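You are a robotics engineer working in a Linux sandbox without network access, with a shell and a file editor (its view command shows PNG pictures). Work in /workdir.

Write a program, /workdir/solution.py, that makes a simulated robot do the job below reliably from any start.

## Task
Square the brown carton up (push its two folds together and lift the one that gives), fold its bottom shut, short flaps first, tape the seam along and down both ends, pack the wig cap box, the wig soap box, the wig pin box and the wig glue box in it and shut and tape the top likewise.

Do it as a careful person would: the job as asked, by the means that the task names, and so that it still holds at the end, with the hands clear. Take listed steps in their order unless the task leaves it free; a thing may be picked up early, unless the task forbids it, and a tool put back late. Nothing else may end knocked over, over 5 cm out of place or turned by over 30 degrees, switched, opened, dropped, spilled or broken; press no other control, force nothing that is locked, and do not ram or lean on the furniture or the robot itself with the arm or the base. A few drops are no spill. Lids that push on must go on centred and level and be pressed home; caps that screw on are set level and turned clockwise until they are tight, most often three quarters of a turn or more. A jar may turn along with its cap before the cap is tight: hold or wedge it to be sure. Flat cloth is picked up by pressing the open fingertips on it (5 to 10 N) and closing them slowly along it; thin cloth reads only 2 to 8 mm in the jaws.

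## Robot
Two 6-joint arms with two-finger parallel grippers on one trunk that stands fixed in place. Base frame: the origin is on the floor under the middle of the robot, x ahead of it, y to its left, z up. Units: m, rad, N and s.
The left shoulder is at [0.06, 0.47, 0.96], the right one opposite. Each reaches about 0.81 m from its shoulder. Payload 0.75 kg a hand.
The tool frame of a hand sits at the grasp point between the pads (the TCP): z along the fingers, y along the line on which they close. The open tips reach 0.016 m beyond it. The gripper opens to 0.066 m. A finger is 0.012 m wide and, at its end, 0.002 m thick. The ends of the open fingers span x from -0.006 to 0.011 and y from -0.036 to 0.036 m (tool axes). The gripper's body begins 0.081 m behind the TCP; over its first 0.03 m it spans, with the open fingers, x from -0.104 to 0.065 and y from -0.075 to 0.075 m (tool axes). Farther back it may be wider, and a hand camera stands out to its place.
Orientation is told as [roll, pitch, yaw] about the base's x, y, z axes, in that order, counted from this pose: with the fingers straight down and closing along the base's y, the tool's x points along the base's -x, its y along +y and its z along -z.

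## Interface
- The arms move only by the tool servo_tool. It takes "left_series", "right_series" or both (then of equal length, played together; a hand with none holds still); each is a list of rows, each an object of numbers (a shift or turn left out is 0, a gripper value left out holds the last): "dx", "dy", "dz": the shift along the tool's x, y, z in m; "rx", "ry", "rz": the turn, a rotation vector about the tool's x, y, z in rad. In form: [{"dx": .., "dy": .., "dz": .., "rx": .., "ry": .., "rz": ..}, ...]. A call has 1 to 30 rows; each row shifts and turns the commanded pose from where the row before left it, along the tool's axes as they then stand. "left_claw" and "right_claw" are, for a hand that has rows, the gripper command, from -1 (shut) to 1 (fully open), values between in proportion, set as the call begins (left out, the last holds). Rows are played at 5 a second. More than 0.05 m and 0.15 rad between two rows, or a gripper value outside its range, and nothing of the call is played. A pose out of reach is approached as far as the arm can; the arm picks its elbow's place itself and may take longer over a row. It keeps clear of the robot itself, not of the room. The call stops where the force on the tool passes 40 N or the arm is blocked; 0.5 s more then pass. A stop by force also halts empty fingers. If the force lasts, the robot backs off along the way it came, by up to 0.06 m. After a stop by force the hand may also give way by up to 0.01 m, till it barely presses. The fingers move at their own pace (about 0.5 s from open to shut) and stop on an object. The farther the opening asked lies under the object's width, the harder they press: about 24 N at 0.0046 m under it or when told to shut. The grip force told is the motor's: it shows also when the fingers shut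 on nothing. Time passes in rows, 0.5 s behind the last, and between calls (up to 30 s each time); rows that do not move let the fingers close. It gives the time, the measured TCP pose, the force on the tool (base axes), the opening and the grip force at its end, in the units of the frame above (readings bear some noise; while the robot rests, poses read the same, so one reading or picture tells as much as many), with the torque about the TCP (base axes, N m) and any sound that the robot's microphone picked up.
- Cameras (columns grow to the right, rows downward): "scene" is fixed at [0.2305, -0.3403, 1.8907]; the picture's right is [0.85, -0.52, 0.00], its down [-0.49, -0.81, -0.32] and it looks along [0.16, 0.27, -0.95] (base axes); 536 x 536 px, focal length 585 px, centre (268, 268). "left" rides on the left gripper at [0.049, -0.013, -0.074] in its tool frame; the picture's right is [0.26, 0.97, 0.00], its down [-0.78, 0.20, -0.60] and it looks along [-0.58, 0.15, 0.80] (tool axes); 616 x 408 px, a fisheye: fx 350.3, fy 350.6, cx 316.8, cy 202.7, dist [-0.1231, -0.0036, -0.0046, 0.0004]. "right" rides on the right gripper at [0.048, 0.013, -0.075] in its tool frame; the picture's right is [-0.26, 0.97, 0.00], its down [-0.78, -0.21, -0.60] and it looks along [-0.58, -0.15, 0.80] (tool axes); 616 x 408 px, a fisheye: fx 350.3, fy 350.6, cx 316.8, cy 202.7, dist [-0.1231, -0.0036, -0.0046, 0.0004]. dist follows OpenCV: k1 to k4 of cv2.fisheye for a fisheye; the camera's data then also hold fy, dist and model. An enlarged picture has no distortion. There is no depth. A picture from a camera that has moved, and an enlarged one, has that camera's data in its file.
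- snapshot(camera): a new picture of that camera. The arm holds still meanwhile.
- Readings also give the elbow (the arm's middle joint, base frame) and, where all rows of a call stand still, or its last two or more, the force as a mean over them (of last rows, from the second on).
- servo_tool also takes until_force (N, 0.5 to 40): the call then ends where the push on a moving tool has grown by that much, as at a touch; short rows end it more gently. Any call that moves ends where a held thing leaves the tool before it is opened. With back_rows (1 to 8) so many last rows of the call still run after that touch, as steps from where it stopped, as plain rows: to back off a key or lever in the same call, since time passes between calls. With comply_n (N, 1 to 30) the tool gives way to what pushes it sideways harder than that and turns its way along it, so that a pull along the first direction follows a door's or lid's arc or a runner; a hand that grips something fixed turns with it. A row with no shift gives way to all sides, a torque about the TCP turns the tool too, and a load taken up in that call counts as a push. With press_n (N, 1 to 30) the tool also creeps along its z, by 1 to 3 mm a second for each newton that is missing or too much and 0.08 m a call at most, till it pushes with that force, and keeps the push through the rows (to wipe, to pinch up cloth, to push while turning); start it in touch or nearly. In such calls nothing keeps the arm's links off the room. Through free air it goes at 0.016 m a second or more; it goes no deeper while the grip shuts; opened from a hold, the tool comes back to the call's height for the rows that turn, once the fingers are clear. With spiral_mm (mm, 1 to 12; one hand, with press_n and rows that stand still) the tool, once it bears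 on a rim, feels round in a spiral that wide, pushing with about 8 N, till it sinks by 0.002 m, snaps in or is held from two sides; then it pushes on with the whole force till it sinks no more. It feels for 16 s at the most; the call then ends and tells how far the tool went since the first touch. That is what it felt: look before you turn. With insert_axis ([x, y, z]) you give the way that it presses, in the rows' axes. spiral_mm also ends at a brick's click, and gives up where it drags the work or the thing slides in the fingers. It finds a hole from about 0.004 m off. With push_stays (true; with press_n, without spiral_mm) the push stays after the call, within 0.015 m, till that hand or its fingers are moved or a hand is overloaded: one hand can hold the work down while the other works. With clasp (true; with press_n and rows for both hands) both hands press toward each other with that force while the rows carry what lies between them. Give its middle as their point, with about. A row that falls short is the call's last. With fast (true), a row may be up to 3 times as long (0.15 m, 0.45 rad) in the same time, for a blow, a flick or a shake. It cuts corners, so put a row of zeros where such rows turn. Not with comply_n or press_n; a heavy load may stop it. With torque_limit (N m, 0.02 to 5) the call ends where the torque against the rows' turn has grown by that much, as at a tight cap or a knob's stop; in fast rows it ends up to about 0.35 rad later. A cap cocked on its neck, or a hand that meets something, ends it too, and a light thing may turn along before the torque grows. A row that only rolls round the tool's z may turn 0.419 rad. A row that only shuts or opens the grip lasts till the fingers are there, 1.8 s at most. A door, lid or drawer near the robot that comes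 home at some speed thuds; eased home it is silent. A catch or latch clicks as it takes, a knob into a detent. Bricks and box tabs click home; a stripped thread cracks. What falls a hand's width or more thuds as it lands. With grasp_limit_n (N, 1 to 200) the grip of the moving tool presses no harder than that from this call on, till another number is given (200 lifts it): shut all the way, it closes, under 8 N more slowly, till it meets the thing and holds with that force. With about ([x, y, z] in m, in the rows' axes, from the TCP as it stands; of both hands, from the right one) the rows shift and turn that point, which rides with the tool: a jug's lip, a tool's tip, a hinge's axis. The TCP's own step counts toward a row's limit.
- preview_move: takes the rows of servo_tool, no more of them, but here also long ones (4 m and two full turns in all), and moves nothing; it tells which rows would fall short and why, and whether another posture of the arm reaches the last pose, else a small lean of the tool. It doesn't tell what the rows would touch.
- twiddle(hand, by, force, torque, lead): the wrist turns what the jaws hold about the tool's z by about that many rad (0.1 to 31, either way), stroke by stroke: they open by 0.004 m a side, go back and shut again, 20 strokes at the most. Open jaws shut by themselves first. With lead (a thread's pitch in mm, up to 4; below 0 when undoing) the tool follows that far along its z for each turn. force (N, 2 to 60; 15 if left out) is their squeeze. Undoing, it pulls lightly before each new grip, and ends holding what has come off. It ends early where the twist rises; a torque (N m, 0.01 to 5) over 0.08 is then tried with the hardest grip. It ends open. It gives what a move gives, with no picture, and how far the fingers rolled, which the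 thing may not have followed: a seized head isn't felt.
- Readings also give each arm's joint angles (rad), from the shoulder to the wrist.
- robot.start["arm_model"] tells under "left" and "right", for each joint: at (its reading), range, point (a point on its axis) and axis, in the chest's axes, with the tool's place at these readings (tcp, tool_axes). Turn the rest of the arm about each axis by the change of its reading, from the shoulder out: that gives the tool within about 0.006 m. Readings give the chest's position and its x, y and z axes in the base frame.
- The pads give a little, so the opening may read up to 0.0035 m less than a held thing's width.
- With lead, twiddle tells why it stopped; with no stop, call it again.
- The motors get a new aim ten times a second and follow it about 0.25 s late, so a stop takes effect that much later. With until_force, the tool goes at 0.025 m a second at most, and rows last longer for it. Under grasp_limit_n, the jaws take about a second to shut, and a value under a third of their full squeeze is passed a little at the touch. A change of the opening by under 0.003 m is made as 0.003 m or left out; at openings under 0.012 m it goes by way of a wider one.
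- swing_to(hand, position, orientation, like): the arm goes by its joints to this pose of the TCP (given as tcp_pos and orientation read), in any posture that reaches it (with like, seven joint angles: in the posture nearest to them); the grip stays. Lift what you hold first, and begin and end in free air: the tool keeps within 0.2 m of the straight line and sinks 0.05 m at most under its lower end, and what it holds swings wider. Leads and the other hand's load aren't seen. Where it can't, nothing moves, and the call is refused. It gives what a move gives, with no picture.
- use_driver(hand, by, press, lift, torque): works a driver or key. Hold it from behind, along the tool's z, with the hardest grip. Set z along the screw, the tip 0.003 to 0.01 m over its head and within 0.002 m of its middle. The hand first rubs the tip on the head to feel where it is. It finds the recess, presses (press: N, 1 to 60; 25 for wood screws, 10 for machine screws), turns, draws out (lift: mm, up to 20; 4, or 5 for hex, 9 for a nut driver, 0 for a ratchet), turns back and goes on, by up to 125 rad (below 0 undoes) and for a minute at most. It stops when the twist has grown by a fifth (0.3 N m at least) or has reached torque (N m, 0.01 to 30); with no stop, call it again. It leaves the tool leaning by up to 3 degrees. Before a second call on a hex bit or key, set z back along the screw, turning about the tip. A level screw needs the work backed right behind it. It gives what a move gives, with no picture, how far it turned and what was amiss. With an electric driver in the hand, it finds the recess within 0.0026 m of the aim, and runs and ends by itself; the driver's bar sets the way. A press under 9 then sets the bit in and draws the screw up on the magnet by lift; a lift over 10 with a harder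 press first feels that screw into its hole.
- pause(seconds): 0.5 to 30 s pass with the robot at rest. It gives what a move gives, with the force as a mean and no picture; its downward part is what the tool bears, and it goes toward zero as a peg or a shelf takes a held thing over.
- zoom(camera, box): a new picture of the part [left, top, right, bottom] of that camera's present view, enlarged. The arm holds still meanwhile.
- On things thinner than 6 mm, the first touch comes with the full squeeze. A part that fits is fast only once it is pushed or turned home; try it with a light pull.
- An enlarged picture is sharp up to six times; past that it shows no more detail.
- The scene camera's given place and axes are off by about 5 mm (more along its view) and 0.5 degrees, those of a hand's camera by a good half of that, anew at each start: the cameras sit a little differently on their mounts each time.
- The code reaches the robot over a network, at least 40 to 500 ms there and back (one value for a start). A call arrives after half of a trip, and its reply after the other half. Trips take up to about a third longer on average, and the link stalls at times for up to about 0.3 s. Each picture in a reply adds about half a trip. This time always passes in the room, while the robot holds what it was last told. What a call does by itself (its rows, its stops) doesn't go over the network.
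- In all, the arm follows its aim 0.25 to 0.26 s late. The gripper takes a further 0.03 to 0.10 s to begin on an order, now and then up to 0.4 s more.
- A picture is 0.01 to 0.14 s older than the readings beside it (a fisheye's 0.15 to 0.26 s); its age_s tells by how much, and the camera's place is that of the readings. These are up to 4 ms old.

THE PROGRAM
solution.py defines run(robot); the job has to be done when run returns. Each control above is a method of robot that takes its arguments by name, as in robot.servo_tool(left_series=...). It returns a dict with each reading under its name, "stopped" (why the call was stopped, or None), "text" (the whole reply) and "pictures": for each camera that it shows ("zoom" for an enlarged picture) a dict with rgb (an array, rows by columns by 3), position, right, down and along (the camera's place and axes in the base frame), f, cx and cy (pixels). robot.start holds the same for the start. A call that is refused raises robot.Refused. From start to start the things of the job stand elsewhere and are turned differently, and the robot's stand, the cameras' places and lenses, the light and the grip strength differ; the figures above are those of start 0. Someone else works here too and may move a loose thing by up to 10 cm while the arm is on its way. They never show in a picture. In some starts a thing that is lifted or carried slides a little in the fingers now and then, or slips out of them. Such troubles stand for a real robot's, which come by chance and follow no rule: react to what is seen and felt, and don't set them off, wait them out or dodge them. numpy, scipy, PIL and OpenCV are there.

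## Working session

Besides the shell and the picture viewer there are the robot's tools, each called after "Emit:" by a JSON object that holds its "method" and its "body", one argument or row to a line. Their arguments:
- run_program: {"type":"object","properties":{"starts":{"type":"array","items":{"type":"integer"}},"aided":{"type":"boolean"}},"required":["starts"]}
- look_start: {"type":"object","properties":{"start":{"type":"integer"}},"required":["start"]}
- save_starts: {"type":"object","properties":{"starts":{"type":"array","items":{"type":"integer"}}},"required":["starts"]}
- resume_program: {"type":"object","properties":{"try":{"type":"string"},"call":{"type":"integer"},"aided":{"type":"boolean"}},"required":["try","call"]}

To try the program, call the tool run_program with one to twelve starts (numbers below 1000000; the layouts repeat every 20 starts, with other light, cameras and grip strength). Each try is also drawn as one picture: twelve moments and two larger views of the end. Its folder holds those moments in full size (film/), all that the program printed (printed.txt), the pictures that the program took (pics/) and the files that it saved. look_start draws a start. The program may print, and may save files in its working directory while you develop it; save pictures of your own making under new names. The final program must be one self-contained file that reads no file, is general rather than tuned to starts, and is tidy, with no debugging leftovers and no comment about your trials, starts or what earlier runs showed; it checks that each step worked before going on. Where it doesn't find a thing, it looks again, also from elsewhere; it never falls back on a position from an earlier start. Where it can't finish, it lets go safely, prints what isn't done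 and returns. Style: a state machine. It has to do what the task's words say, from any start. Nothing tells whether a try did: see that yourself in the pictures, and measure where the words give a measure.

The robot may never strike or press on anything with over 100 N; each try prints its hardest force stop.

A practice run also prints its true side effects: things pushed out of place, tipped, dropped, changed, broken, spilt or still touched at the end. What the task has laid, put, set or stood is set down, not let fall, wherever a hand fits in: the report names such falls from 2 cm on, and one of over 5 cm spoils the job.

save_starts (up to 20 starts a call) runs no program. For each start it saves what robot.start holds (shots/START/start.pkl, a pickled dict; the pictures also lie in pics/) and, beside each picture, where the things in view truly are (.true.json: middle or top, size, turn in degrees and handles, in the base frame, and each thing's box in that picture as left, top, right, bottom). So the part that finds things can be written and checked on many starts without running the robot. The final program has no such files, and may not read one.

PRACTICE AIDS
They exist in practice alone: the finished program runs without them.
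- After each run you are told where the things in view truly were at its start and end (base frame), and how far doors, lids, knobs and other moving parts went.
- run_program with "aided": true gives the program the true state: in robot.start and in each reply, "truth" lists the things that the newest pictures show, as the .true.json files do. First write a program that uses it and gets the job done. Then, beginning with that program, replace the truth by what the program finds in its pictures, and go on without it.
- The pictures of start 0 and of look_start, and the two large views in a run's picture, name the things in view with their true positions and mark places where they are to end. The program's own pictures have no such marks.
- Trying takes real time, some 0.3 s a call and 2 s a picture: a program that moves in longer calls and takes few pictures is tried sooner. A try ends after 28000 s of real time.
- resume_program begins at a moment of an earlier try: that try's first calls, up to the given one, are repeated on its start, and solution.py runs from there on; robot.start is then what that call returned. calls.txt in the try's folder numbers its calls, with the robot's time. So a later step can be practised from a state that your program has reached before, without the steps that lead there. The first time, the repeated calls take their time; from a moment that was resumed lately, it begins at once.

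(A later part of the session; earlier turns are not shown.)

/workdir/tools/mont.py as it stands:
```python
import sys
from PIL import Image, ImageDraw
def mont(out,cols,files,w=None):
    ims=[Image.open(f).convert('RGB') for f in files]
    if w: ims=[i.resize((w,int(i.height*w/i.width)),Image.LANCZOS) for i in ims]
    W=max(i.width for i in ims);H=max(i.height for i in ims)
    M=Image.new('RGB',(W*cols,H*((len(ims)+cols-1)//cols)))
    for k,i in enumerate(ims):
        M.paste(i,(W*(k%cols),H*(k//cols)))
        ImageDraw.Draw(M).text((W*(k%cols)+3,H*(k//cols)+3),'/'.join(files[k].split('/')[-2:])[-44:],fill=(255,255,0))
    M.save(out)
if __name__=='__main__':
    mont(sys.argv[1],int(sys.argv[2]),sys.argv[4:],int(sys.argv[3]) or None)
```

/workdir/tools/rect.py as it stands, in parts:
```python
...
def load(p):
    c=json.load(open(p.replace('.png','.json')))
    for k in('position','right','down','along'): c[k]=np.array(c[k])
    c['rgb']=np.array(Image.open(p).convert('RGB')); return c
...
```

View /tmp/m.png

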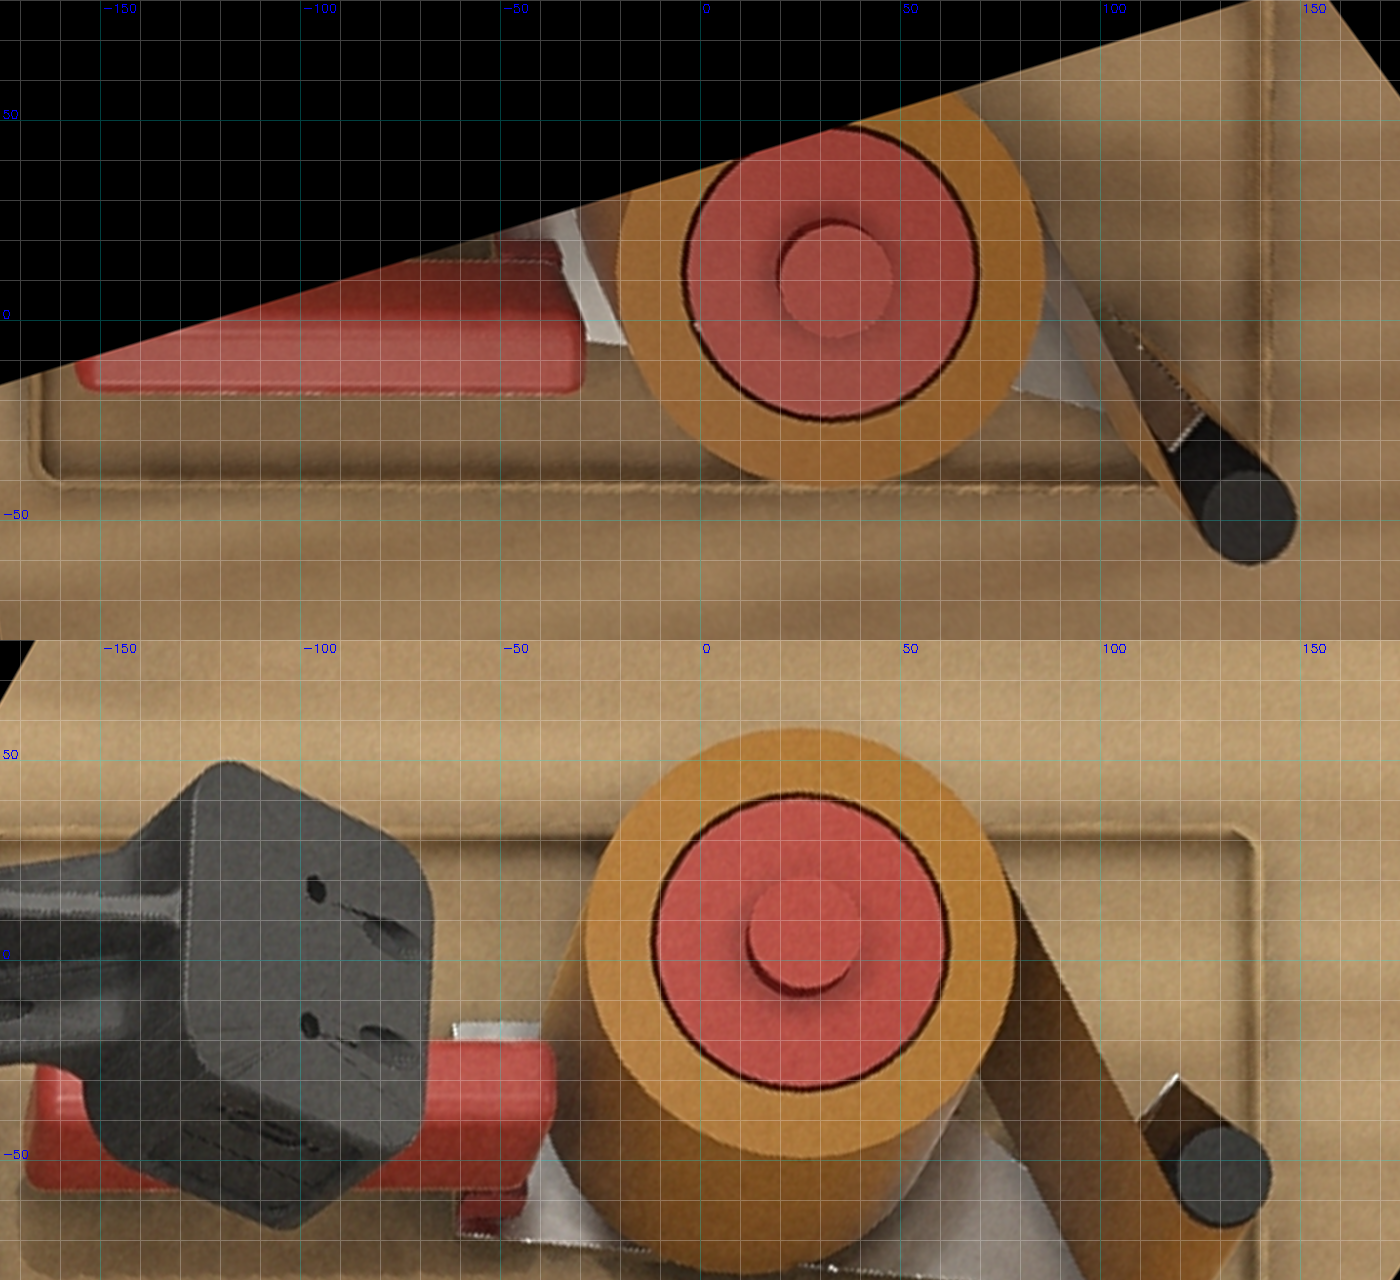

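```bash
cd /workdir; mkdir -p src exp
cat > src/a_base.py <<'E'
import numpy as np
import cv2
from scipy.optimize import least_squares
from scipy.spatial.transform import Rotation

X, Y, Z = np.eye(3)
HANDS = ("left", "right")
SIDE = {"left": 1.0, "right": -1.0}
DOWN = np.diag([-1.0, 1.0, -1.0])
rad = np.radians


# ---------------------------------------------------------------- geometry

def unit(v):
    v = np.asarray(v, float)
    return v / (np.linalg.norm(v, axis=-1, keepdims=True) + 1e-12)


def rot(axis, angle=1.0):
    return cv2.Rodrigues(np.asarray(axis, float) * angle)[0]


def rotvec(R):
    return Rotation.from_matrix(R).as_rotvec()


def pose(p=(0, 0, 0), R=None):
    T = np.eye(4)
    T[:3, 3] = p
    if R is not None:
        T[:3, :3] = R
    return T


def inv(T):
    return pose(-T[:3, :3].T @ T[:3, 3], T[:3, :3].T)


def apply(T, points):
    return np.asarray(points, float) @ T[:3, :3].T + T[:3, 3]


def shifted(T, d):
    return pose(T[:3, 3] + d, T[:3, :3])


def aim(along, closing):
    """Tool axes with the fingers along one direction, closing as nearly as can be along another."""
    z = unit(along)
    y = unit(closing - z * (z @ closing))
    return np.column_stack([np.cross(y, z), y, z])


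def blend(A, B, t):
    turn = rotvec(A[:3, :3].T @ B[:3, :3])
    return pose(A[:3, 3] * (1 - t) + B[:3, 3] * t, A[:3, :3] @ rot(turn, t))


def gap(A, B):
    return np.linalg.norm(A[:3, 3] - B[:3, 3]), np.linalg.norm(rotvec(A[:3, :3].T @ B[:3, :3]))


def wrap(a, period=2 * np.pi):
    return (a + period / 2) % period - period / 2


# ---------------------------------------------------------------- arm kinematics

UPPER, ELBOW_SET, FOREARM, HAND = 0.3, 0.06, 0.3, 0.2
Q_LOW = np.array([-3.05, -1.81, 0.04, -3.05, -1.83, -3.05])
Q_HIGH = np.array([3.05, 1.22, 3.10, 3.05, 2.19, 3.05])


def shoulder(hand):
    return np.array([0.06, 0.47 * SIDE[hand], 0.96])


def forward(hand, q):
    """Tool pose for six joint angles, all counted as on the right arm."""
    base = rot(Z, q[0])
    fore = base @ rot(Y, q[1] + q[2])
    R = fore @ rot(Z, q[3]) @ rot(Y, q[4]) @ rot(Z, q[5])
    elbow = shoulder(hand) + base @ rot(Y, q[1]) @ [ELBOW_SET, 0, UPPER]
    return pose(elbow + FOREARM * fore[:, 2] + HAND * R[:, 2], R)


def inverse(hand, T, near):
    """Joint angles for a tool pose, in the wrist posture nearest to the given angles."""
    w = T[:3, 3] - HAND * T[:3, 2] - shoulder(hand)
    upper, bend = np.hypot(UPPER, ELBOW_SET), np.arctan2(ELBOW_SET, UPPER)
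    elbow = np.arccos(np.clip((w @ w - upper ** 2 - FOREARM ** 2) / (2 * upper * FOREARM), -1, 1))
    lean = np.arctan2(np.hypot(w[0], w[1]), w[2])
    lean -= np.arctan2(FOREARM * np.sin(elbow), upper + FOREARM * np.cos(elbow))
    arm = [np.arctan2(w[1], w[0]), lean - bend, elbow + bend]
    M = (rot(Z, arm[0]) @ rot(Y, arm[1] + arm[2])).T @ T[:3, :3]
    options = []
    for s in (1, -1):
        wrist = [np.arctan2(s * M[1, 2], s * M[0, 2]), s * np.arccos(np.clip(M[2, 2], -1, 1)),
                 np.arctan2(s * M[2, 1], -s * M[2, 0])]
        q = np.array(arm + wrist)
        options.append(near + wrap(q - near))
    return min(options, key=lambda q: np.abs(q - near).sum())


def read_pose(reply, hand):
    R = Rotation.from_euler("xyz", reply[hand + "_orientation"]).as_matrix() @ DOWN
    return pose(reply[hand + "_tcp_pos"], R)


def read_joints(reply, hand):
    s = -SIDE[hand]
    return np.array(reply[hand + "_joint angles"])[[0, 1, 3, 4, 5, 6]] * [s, 1, 1, s, 1, s]


def rows_for(start, path):
    rows = []
    for T in path:
        step = inv(start) @ T
        values = np.r_[step[:3, 3], rotvec(step[:3, :3])]
        rows.append(dict(zip(("dx", "dy", "dz", "rx", "ry", "rz"), map(float, values))))
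        start = T
    return rows
E
cat > exp/ident.py <<'E'
import pickle,time
def run(robot):
    rng=np.random.default_rng(1)
    r=robot.start
    cmd={h:read_pose(r,h) for h in HANDS}
    q={h:inverse(h,cmd[h],read_joints(r,h)) for h in HANDS}
    L=[]
    t0=time.time()
    def go(goal,n=None):
        n=n or int(max(np.abs(goal[h]-q[h]).sum() for h in HANDS)/0.12)+2
        full={h:[forward(h,q[h]+(goal[h]-q[h])*(i+1)/n) for i in range(n)] for h in HANDS}
        for k in range(0,n,30):
            kw={}
            for h in HANDS:
                p=full[h][k:k+30]; kw[h+'_series']=rows_for(cmd[h],p); cmd[h]=p[-1]
            r=robot.servo_tool(**kw)
        q.update(goal)
        L.append(dict(q=dict(q),r=r,t=time.time()-t0))
    for k in range(10):
        g={}
        for h in HANDS:
            s=SIDE[h]
            T=pose([rng.uniform(.33,.48),0.05+s*rng.uniform(.14,.25),rng.uniform(.93,1.02)],aim([rng.uniform(-.2,.6),-s*rng.uniform(0,1.5),-1],rot(Z,-s*rng.uniform(0,1.5))@Y))
            g[h]=inverse(h,T,np.array([0,0,1.5,0,1.5,0]))
        go(g)
        L[-1]['pics']={c:robot.snapshot(camera=c)['pictures'][c] for c in ('left','right','scene')}
        go(dict(q),3)
        for j in range(4):
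            go({h:q[h]+rng.normal(size=6)*[0.05,0.03,0.01,0.01][j] for h in HANDS},3)
    pickle.dump(L,open('L.pkl','wb'))
    print(time.time()-t0)
E
cat src/a_base.py exp/ident.py > solution.py
```

```text
(no output)
```

Emit:
{"method": "run_program", "body": {
  "starts": [0],
  "aided": true
}}

```text
start 0: the program ran to its end; ended at 117 s after 91 calls; force stops 0; side effects: none; picture: runs/003_start0/film.png
truly, at the start (base frame, m): wig cap box middle [0.391, -0.276, 0.761], turned -79.0 degrees; brown carton inside top [0.455, 0.165, 0.818], turned -90.0 degrees; wig soap box middle [0.475, -0.256, 0.76], turned -78.0 degrees; wig pin box middle [0.555, -0.238, 0.758], turned -76.0 degrees; wig glue box middle [0.625, -0.222, 0.759], turned -75.0 degrees; brown carton front bottom flap middle [0.411, 0.165, 0.742], turned to 0.0 degrees (shut 90.0, open 0.0); brown carton left bottom flap middle [0.415, 0.2, 0.748], turned to 0.0 degrees (shut 90.0, open 0.0); brown carton back bottom flap middle [0.411, 0.015, 0.751], turned to 0.0 degrees (shut 90.0, open 0.0); brown carton left wall middle [0.5, 0.2, 0.748], turned to 2.0 degrees (shut 90.0, open 0.0); brown carton back wall middle [0.5, 0.015, 0.751], turned to 178.0 degrees (shut 90.0, open 0.0); brown carton right wall middle [0.5, -0.02, 0.744], turned to 2.0 degrees (shut 90.0, open 0.0); brown carton left top flap middle [0.585, 0.2, 0.748], turned to 0.0 degrees (shut 90.0, open 0.0); brown carton front top flap middle [0.589, 0.165, 0.742], turned to 0.0 degrees (shut 90.0, open 0.0); brown carton back top flap middle [0.589, 0.015, 0.751], turned to 0.0 degrees (shut 90.0, open 0.0); red tape gun middle [0.501, 0.411, 0.773], turned 3.0 degrees; packing tray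 middle [0.505, 0.411, 0.745], turned -87.0 degrees
truly, at the end (base frame, m): brown carton middle [0.5, 0.165, 0.742], turned -90.0 degrees; wig cap box middle [0.391, -0.276, 0.761], turned -79.0 degrees; brown carton inside top [0.455, 0.165, 0.818], turned -90.0 degrees; wig soap box middle [0.475, -0.256, 0.76], turned -78.0 degrees; wig pin box middle [0.555, -0.238, 0.758], turned -76.0 degrees; wig glue box middle [0.625, -0.222, 0.759], turned -75.0 degrees; brown carton left bottom flap middle [0.415, 0.2, 0.748], turned to 0.0 degrees (shut 90.0, open 0.0); brown carton right bottom flap middle [0.415, -0.02, 0.744], turned to -0.0 degrees (shut 90.0, open 0.0); brown carton back bottom flap middle [0.411, 0.015, 0.751], turned to 0.0 degrees (shut 90.0, open 0.0); brown carton left wall middle [0.5, 0.2, 0.748], turned to 2.0 degrees (shut 90.0, open 0.0); brown carton front bottom flap middle [0.411, 0.165, 0.742], turned to 0.0 degrees (shut 90.0, open 0.0); brown carton right wall middle [0.5, -0.02, 0.744], turned to 2.0 degrees (shut 90.0, open 0.0); brown carton back wall middle [0.5, 0.015, 0.751], turned to 178.0 degrees (shut 90.0, open 0.0); red tape gun middle [0.501, 0.411, 0.773], turned 3.0 degrees; brown carton left top flap middle [0.585, 0.2, 0.748], turned to 0.0 degrees (shut 90.0, open 0.0); brown carton right top flap middle [0.585, -0.02, 0.744], turned to -0.0 degrees (shut 90.0, open 0.0)
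truly, parts that move: brown carton front bottom flap turns from 90 (shut) to 0 (open) degrees: 0 at the start, 0 to 0 on the way, 0 at the end; brown carton left bottom flap turns from 90 (shut) to 0 (open) degrees: 0 at the start, 0 to 0 on the way, 0 at the end; brown carton back bottom flap turns from 90 (shut) to 0 (open) degrees: 0 at the start, 0 to 0 on the way, 0 at the end; brown carton left wall turns from 90 (shut) to 0 (open) degrees: 2 at the start, 2 to 2 on the way, 2 at the end; brown carton back wall turns from 90 (shut) to 0 (open) degrees: 178 at the start, 178 to 178 on the way, 178 at the end; brown carton right wall turns from 90 (shut) to 0 (open) degrees: 2 at the start, 2 to 2 on the way, 2 at the end; brown carton left top flap turns from 90 (shut) to 0 (open) degrees: 0 at the start, 0 to 0 on the way, 0 at the end; brown carton front top flap turns from 90 (shut) to 0 (open) degrees: 0 at the start, 0 to 0 on the way, 0 at the end
153.13292527198792
```

```bash
cd /workdir; cat > /tmp/a.py <<'E'
exec(open('src/a_base.py').read())
import pickle
np.set_printoptions(precision=1,suppress=True,linewidth=200)
L=pickle.load(open('runs/003_start0/L.pkl','rb'))
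print([ (round(l['t'],1),l['r']['time']) for l in L[:14]])
for h in HANDS:
    pq=None
    for l in L[:19]:
        r=l['r']; T=read_pose(r,h); qj=read_joints(r,h); q=inverse(h,T,qj)
        dq=l['q'][h]-pq if pq is not None else 0*q; pq=l['q'][h]
        print(h[0],'dq',(dq*1000).astype(int),'err',((q-l['q'][h])*1000).round().astype(int),'ik-j',int(np.abs(q-qj).max()*1000),'dp',((T-forward(h,l['q'][h]))[:3,3]*1000).round().astype(int),r['stopped'] or '')
E
python3 /tmp/a.py; python3 tools/mont.py /tmp/m.png 3 0 $(ls runs/003_start0/pics/*.png | sed -n 4,12p)
```

```text
[(11.6, 10.3), (16.3, 12.2), (17.7, 13.5), (19.3, 14.9), (20.6, 16.2), (22.2, 17.4), (26.1, 21.3), (30.5, 23.1), (31.9, 24.4), (33.2, 25.7), (34.5, 26.9), (36.1, 28.1), (41.6, 33.2), (46.2, 35.0)]
l dq [0 0 0 0 0 0] err [  3  19  -7 -31  12  28] ik-j 4 dp [ 0 -2 -5] 
l dq [0 0 0 0 0 0] err [  2  18  -6 -20  11  18] ik-j 2 dp [ 0 -2 -5] 
l dq [-36  -8 -24  29   1 -14] err [  5  13  14 -27   3  23] ik-j 2 dp [ -4   1 -10] 
l dq [-81 -56  -5 -12   6   6] err [  8  11  10 -15   3  10] ik-j 5 dp [-2  3 -8] 
l dq [ -5 -16   1   1 -12  -6] err [  9  14   8 -26  14  25] ik-j 2 dp [-3  2 -9] 
l dq [ 5  8  3 -8  7 -5] err [  2   3   5 -12   0  10] ik-j 1 dp [-1  0 -3] 
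l dq [-133 -154   20  350  233 -797] err [  4   7   1 -12  -9  10] ik-j 2 dp [ 1 -1 -2] 
l dq [0 0 0 0 0 0] err [  4   5   3 -12  -9  10] ik-j 2 dp [ 1 -1 -2] 
l dq [-40  37  12  44 -17 -74] err [  8 -21  -3 -17   5  13] ik-j 3 dp [0 1 8] 
l dq [ 26  20 -19   0  13  14] err [  1 -21  13 -15  -1  12] ik-j 5 dp [-4  1  3] 
l dq [ -1   0 -14   3  -6   8] err [  7 -16  10 -13   6  11] ik-j 2 dp [-3  3  2] 
l dq [17 -1 -6  1 -1  8] err [  0 -15  11 -12   6   9] ik-j 2 dp [-5  1  1] 
l dq [ 343  446 -429 -492  302  432] err [  0 -16  15  -8  -1   1] ik-j 2 dp [-4  0  3] 
l dq [0 0 0 0 0 0] err [  1 -15  12  -9   0   1] ik-j 2 dp [-3  0  3] 
l dq [-20  13  -8 -42 -15 -47] err [  5 -14  12  -8   5   9] ik-j 2 dp [-3  2  3] 
l dq [ 15 -12  -6  12   8 -34] err [  1   1   8 -17   0  10] ik-j 2 dp [-2 -1 -2] 
l dq [-11   1 -21   0   8  -2] err [ 6 -1 11 -8  3  7] ik-j 2 dp [-2  2 -3] 
l dq [-5 -1  0  1  0  1] err [ 10   0   8 -10   7   6] ik-j 2 dp [-2  3 -2] 
l dq [-308   -2   98  598 -461  421] err [  6   7  -5 -19  11   9] ik-j 2 dp [ 0  1 -3] 
r dq [0 0 0 0 0 0] err [  0   3   8 -23  -2   7] ik-j 2 dp [-1 -3 -7] 
r dq [0 0 0 0 0 0] err [  1   3   7 -22  -3   6] ik-j 2 dp [-1 -3 -7] 
r dq [-39 -12   0 -13  64  50] err [  4  17   4 -18 -12   1] ik-j 1 dp [  0  -1 -12] 
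r dq [ 63 -33 -11  61  19  19] err [ -1  37  11 -30  -8   4] ik-j 1 dp [  1  -4 -26] 
r dq [ 0 -9  0  0  0 -5] err [  2  39   9 -25  -6   7] ik-j 3 dp [  0  -2 -25] 
r dq [  8 -10   9   0 -12  -3] err [ -1  41   0 -22   1   6] ik-j 2 dp [  2  -2 -23] 
r dq [ -20 -125   60 -329  -10 -259] err [  6  31   6 -15  -6   9] ik-j 3 dp [  0   0 -17] 
r dq [0 0 0 0 0 0] err [  5  29   7 -16  -8   8] ik-j 2 dp [  0   0 -17] 
r dq [ -5 -22  38   9 -81 -59] err [  8  39  -9 -27   0  15] ik-j 2 dp [  2   1 -18] 
r dq [ 26   7  -2  -7  31 -67] err [  3  29  -1 -22  -7  13] ik-j 2 dp [  3  -1 -15] 
r dq [ -1   6  12   3  -8 -15] err [  4  21   6 -25 -10  12] ik-j 4 dp [  1  -2 -14] 
r dq [  0   0  -7   4 -10   6] err [  4  22  10 -27  -3   5] ik-j 2 dp [ -1  -3 -16] 
r dq [ 188  -75  320  167 -386  -56] err [  0  37  -4 -30  -2  10] ik-j 4 dp [  2  -2 -18] 
r dq [0 0 0 0 0 0] err [  1  36  -3 -29  -3  10] ik-j 4 dp [  1  -2 -18] 
r dq [  0 -56 -54  72  -2  -2] err [ -1  39  13 -28  -6   8] ik-j 3 dp [  1  -4 -25] 
r dq [ 25 -17 -31 -27 -11  48] err [ -1  42   6 -27   2  12] ik-j 3 dp [  1  -2 -25] 
r dq [-6  2  7  6 19  2] err [  6  35  -1 -26 -11   7] ik-j 2 dp [  3   1 -18] 
r dq [-16   8  -5 -11   6  13] err [  9  26   5 -30  -7  12] ik-j 3 dp [ -1   0 -17] 
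r dq [-257   83   23  126  172 1035] err [  4  -5  -1 -22 -10   2] ik-j 2 dp [ 1 -1  0] 
```

View /tmp/m.png

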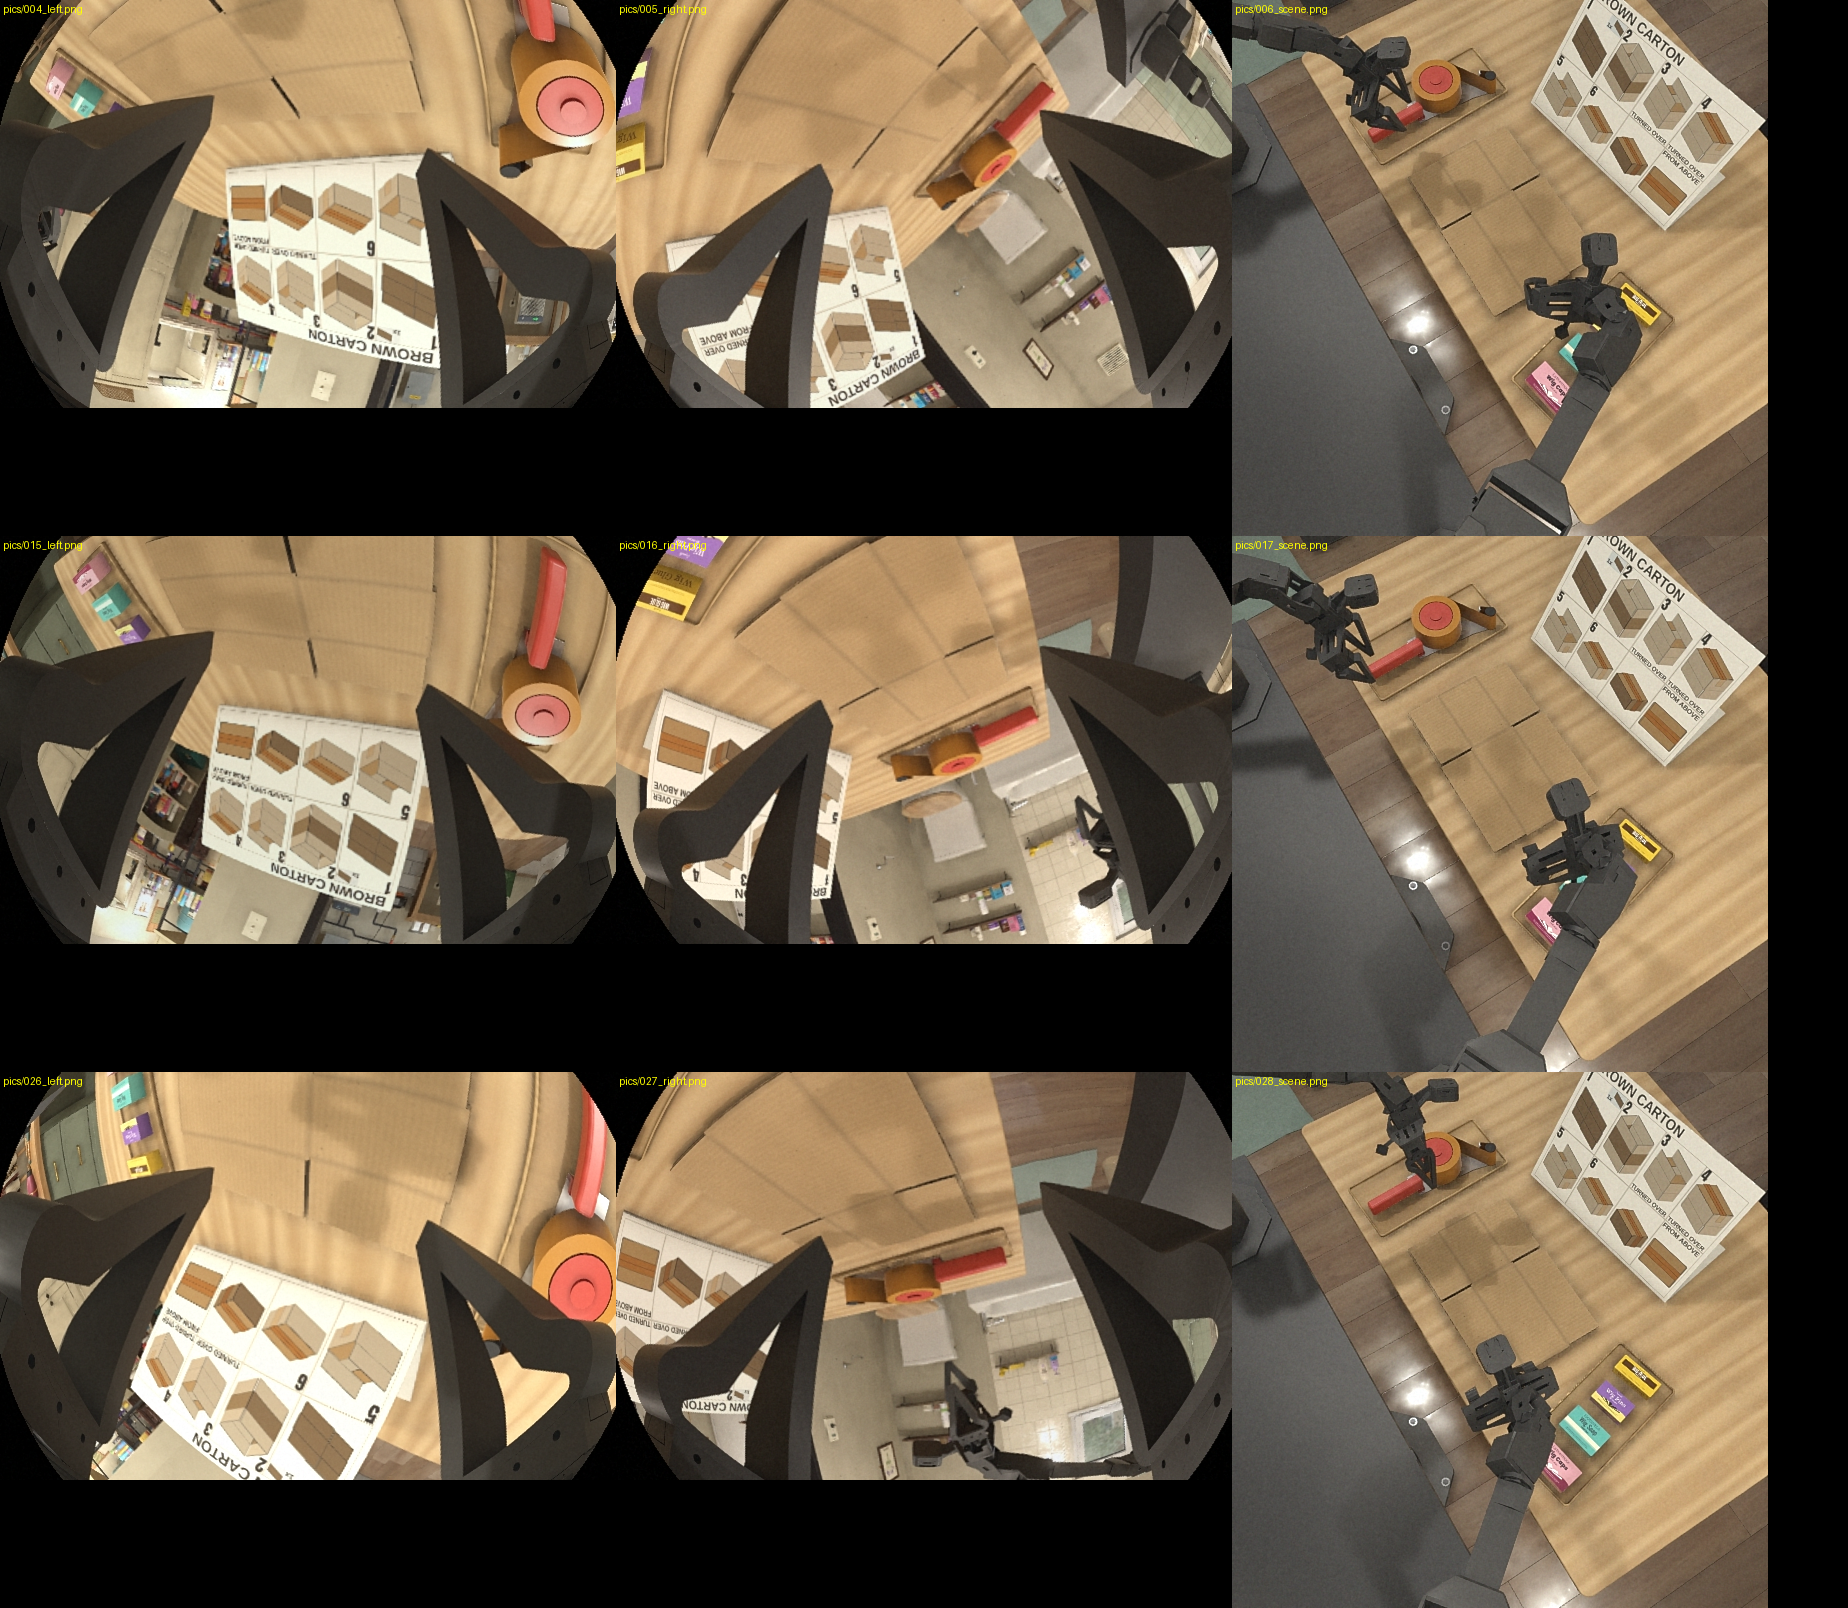

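```bash
cd /workdir; cat > /tmp/a.py <<'E'
exec(open('src/a_base.py').read())
import pickle
np.set_printoptions(precision=1,suppress=True,linewidth=200)
L=pickle.load(open('runs/003_start0/L.pkl','rb'))
s=pickle.load(open('shots/0/start.pkl','rb'))
def jac(h,q):
    T=forward(h,q);J=np.zeros((6,6))
    for i in range(6):
        d=np.zeros(6);d[i]=1e-5;U=forward(h,q+d)
        J[:3,i]=(U-T)[:3,3]/1e-5;J[3:,i]=rotvec(U[:3,:3]@T[:3,:3].T)/1e-5
    return J
for h in HANDS:
    T0=read_pose(s,h)
    Q=np.array([inverse(h,read_pose(l['r'],h),read_joints(l['r'],h)) for l in L])
    tau=np.array([jac(h,q).T@np.r_[l['r'][h+'_contact_force'],l['r'][h+'_wrist_torque']] for q,l in zip(Q,L)])
    def errs(x):
        E=pose(T0[:3,3]+x[:3],rot(x[3:6])@T0[:3,:3])@inv(T0)
        C=np.array([inverse(h,E@forward(h,l['q'][h]),l['q'][h]) for l in L])
        return Q-C
    f=lambda x:((errs(x)-tau*x[6:])*[1,1,1,.5,.5,.5]).ravel()
    o=least_squares(f,np.zeros(12))
    print(h,'E',o.x[:6]*1000,'compl',o.x[6:]*1000,'res',(errs(o.x)-tau*o.x[6:]).std(0)*1000,'err sd',errs(o.x).std(0)*1000,'mean',errs(o.x).mean(0)*1000)
    e=errs(o.x); C=np.array([l['q'][h] for l in L]); dq=np.diff(C,axis=0)
    for j in range(6):
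        print(' j',j,'up',e[1:][dq[:,j]>0.035,j].mean().round(4),e[1:][dq[:,j]>0.035,j].std().round(4),'dn',e[1:][dq[:,j]<-0.035,j].mean().round(4),e[1:][dq[:,j]<-0.035,j].std().round(4),'tau up/dn',tau[1:][dq[:,j]>0.035,j].mean().round(2),tau[1:][dq[:,j]<-0.035,j].mean().round(2))
E
python3 /tmp/a.py
```

```text
left E [-0.5  1.   3.2 -8.5 -1.8 -1.2] compl [0.3 5.8 2.  1.  0.4 9.9] res [ 2.9 11.   3.9  4.2  5.7  4.3] err sd [ 2.9 13.4  7.4  4.2  5.6  4.4] mean [-0.   5.9  3.  -0.4  3.3 -2.7]
 j 0 up -0.0044 0.0007 dn 0.0018 0.0017 tau up/dn 0.33 0.32
 j 1 up -0.0084 0.0027 dn 0.0213 0.0053 tau up/dn -0.03 1.7
 j 2 up -0.0091 0.002 dn 0.0088 0.0028 tau up/dn -3.5 4.01
 j 3 up -0.0035 0.0028 dn 0.0028 0.0022 tau up/dn 0.24 0.27
 j 4 up -0.004 0.0041 dn 0.0088 0.004 tau up/dn 0.37 0.26
 j 5 up -0.0075 0.0016 dn -0.0007 0.0029 tau up/dn -0.04 0.02
right E [ -0.6  -1.    6.2 -27.8   7.7  -1.7] compl [ 0.   6.6  1.8  2.1  0.1 13. ] res [ 2.7 10.6  3.6  5.6  4.5  4.8] err sd [ 2.7 15.3  6.6  5.7  4.5  4.9] mean [-0.   5.2 -0.2 -0.4  0.9 -1.3]
 j 0 up -0.0019 0.0011 dn 0.0036 0.0024 tau up/dn -0.33 -0.14
 j 1 up -0.0166 0.0016 dn 0.0203 0.0039 tau up/dn -1.16 1.75
 j 2 up -0.0081 0.0042 dn 0.0085 0.0015 tau up/dn -3.88 3.21
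 j 3 up -0.0048 0.0035 dn 0.0033 0.0075 tau up/dn -0.25 -0.22
 j 4 up -0.0032 0.0026 dn 0.0057 0.0022 tau up/dn 0.19 -1.32
 j 5 up -0.0045 0.0044 dn 0.0012 0.0037 tau up/dn -0.04 0.02
```

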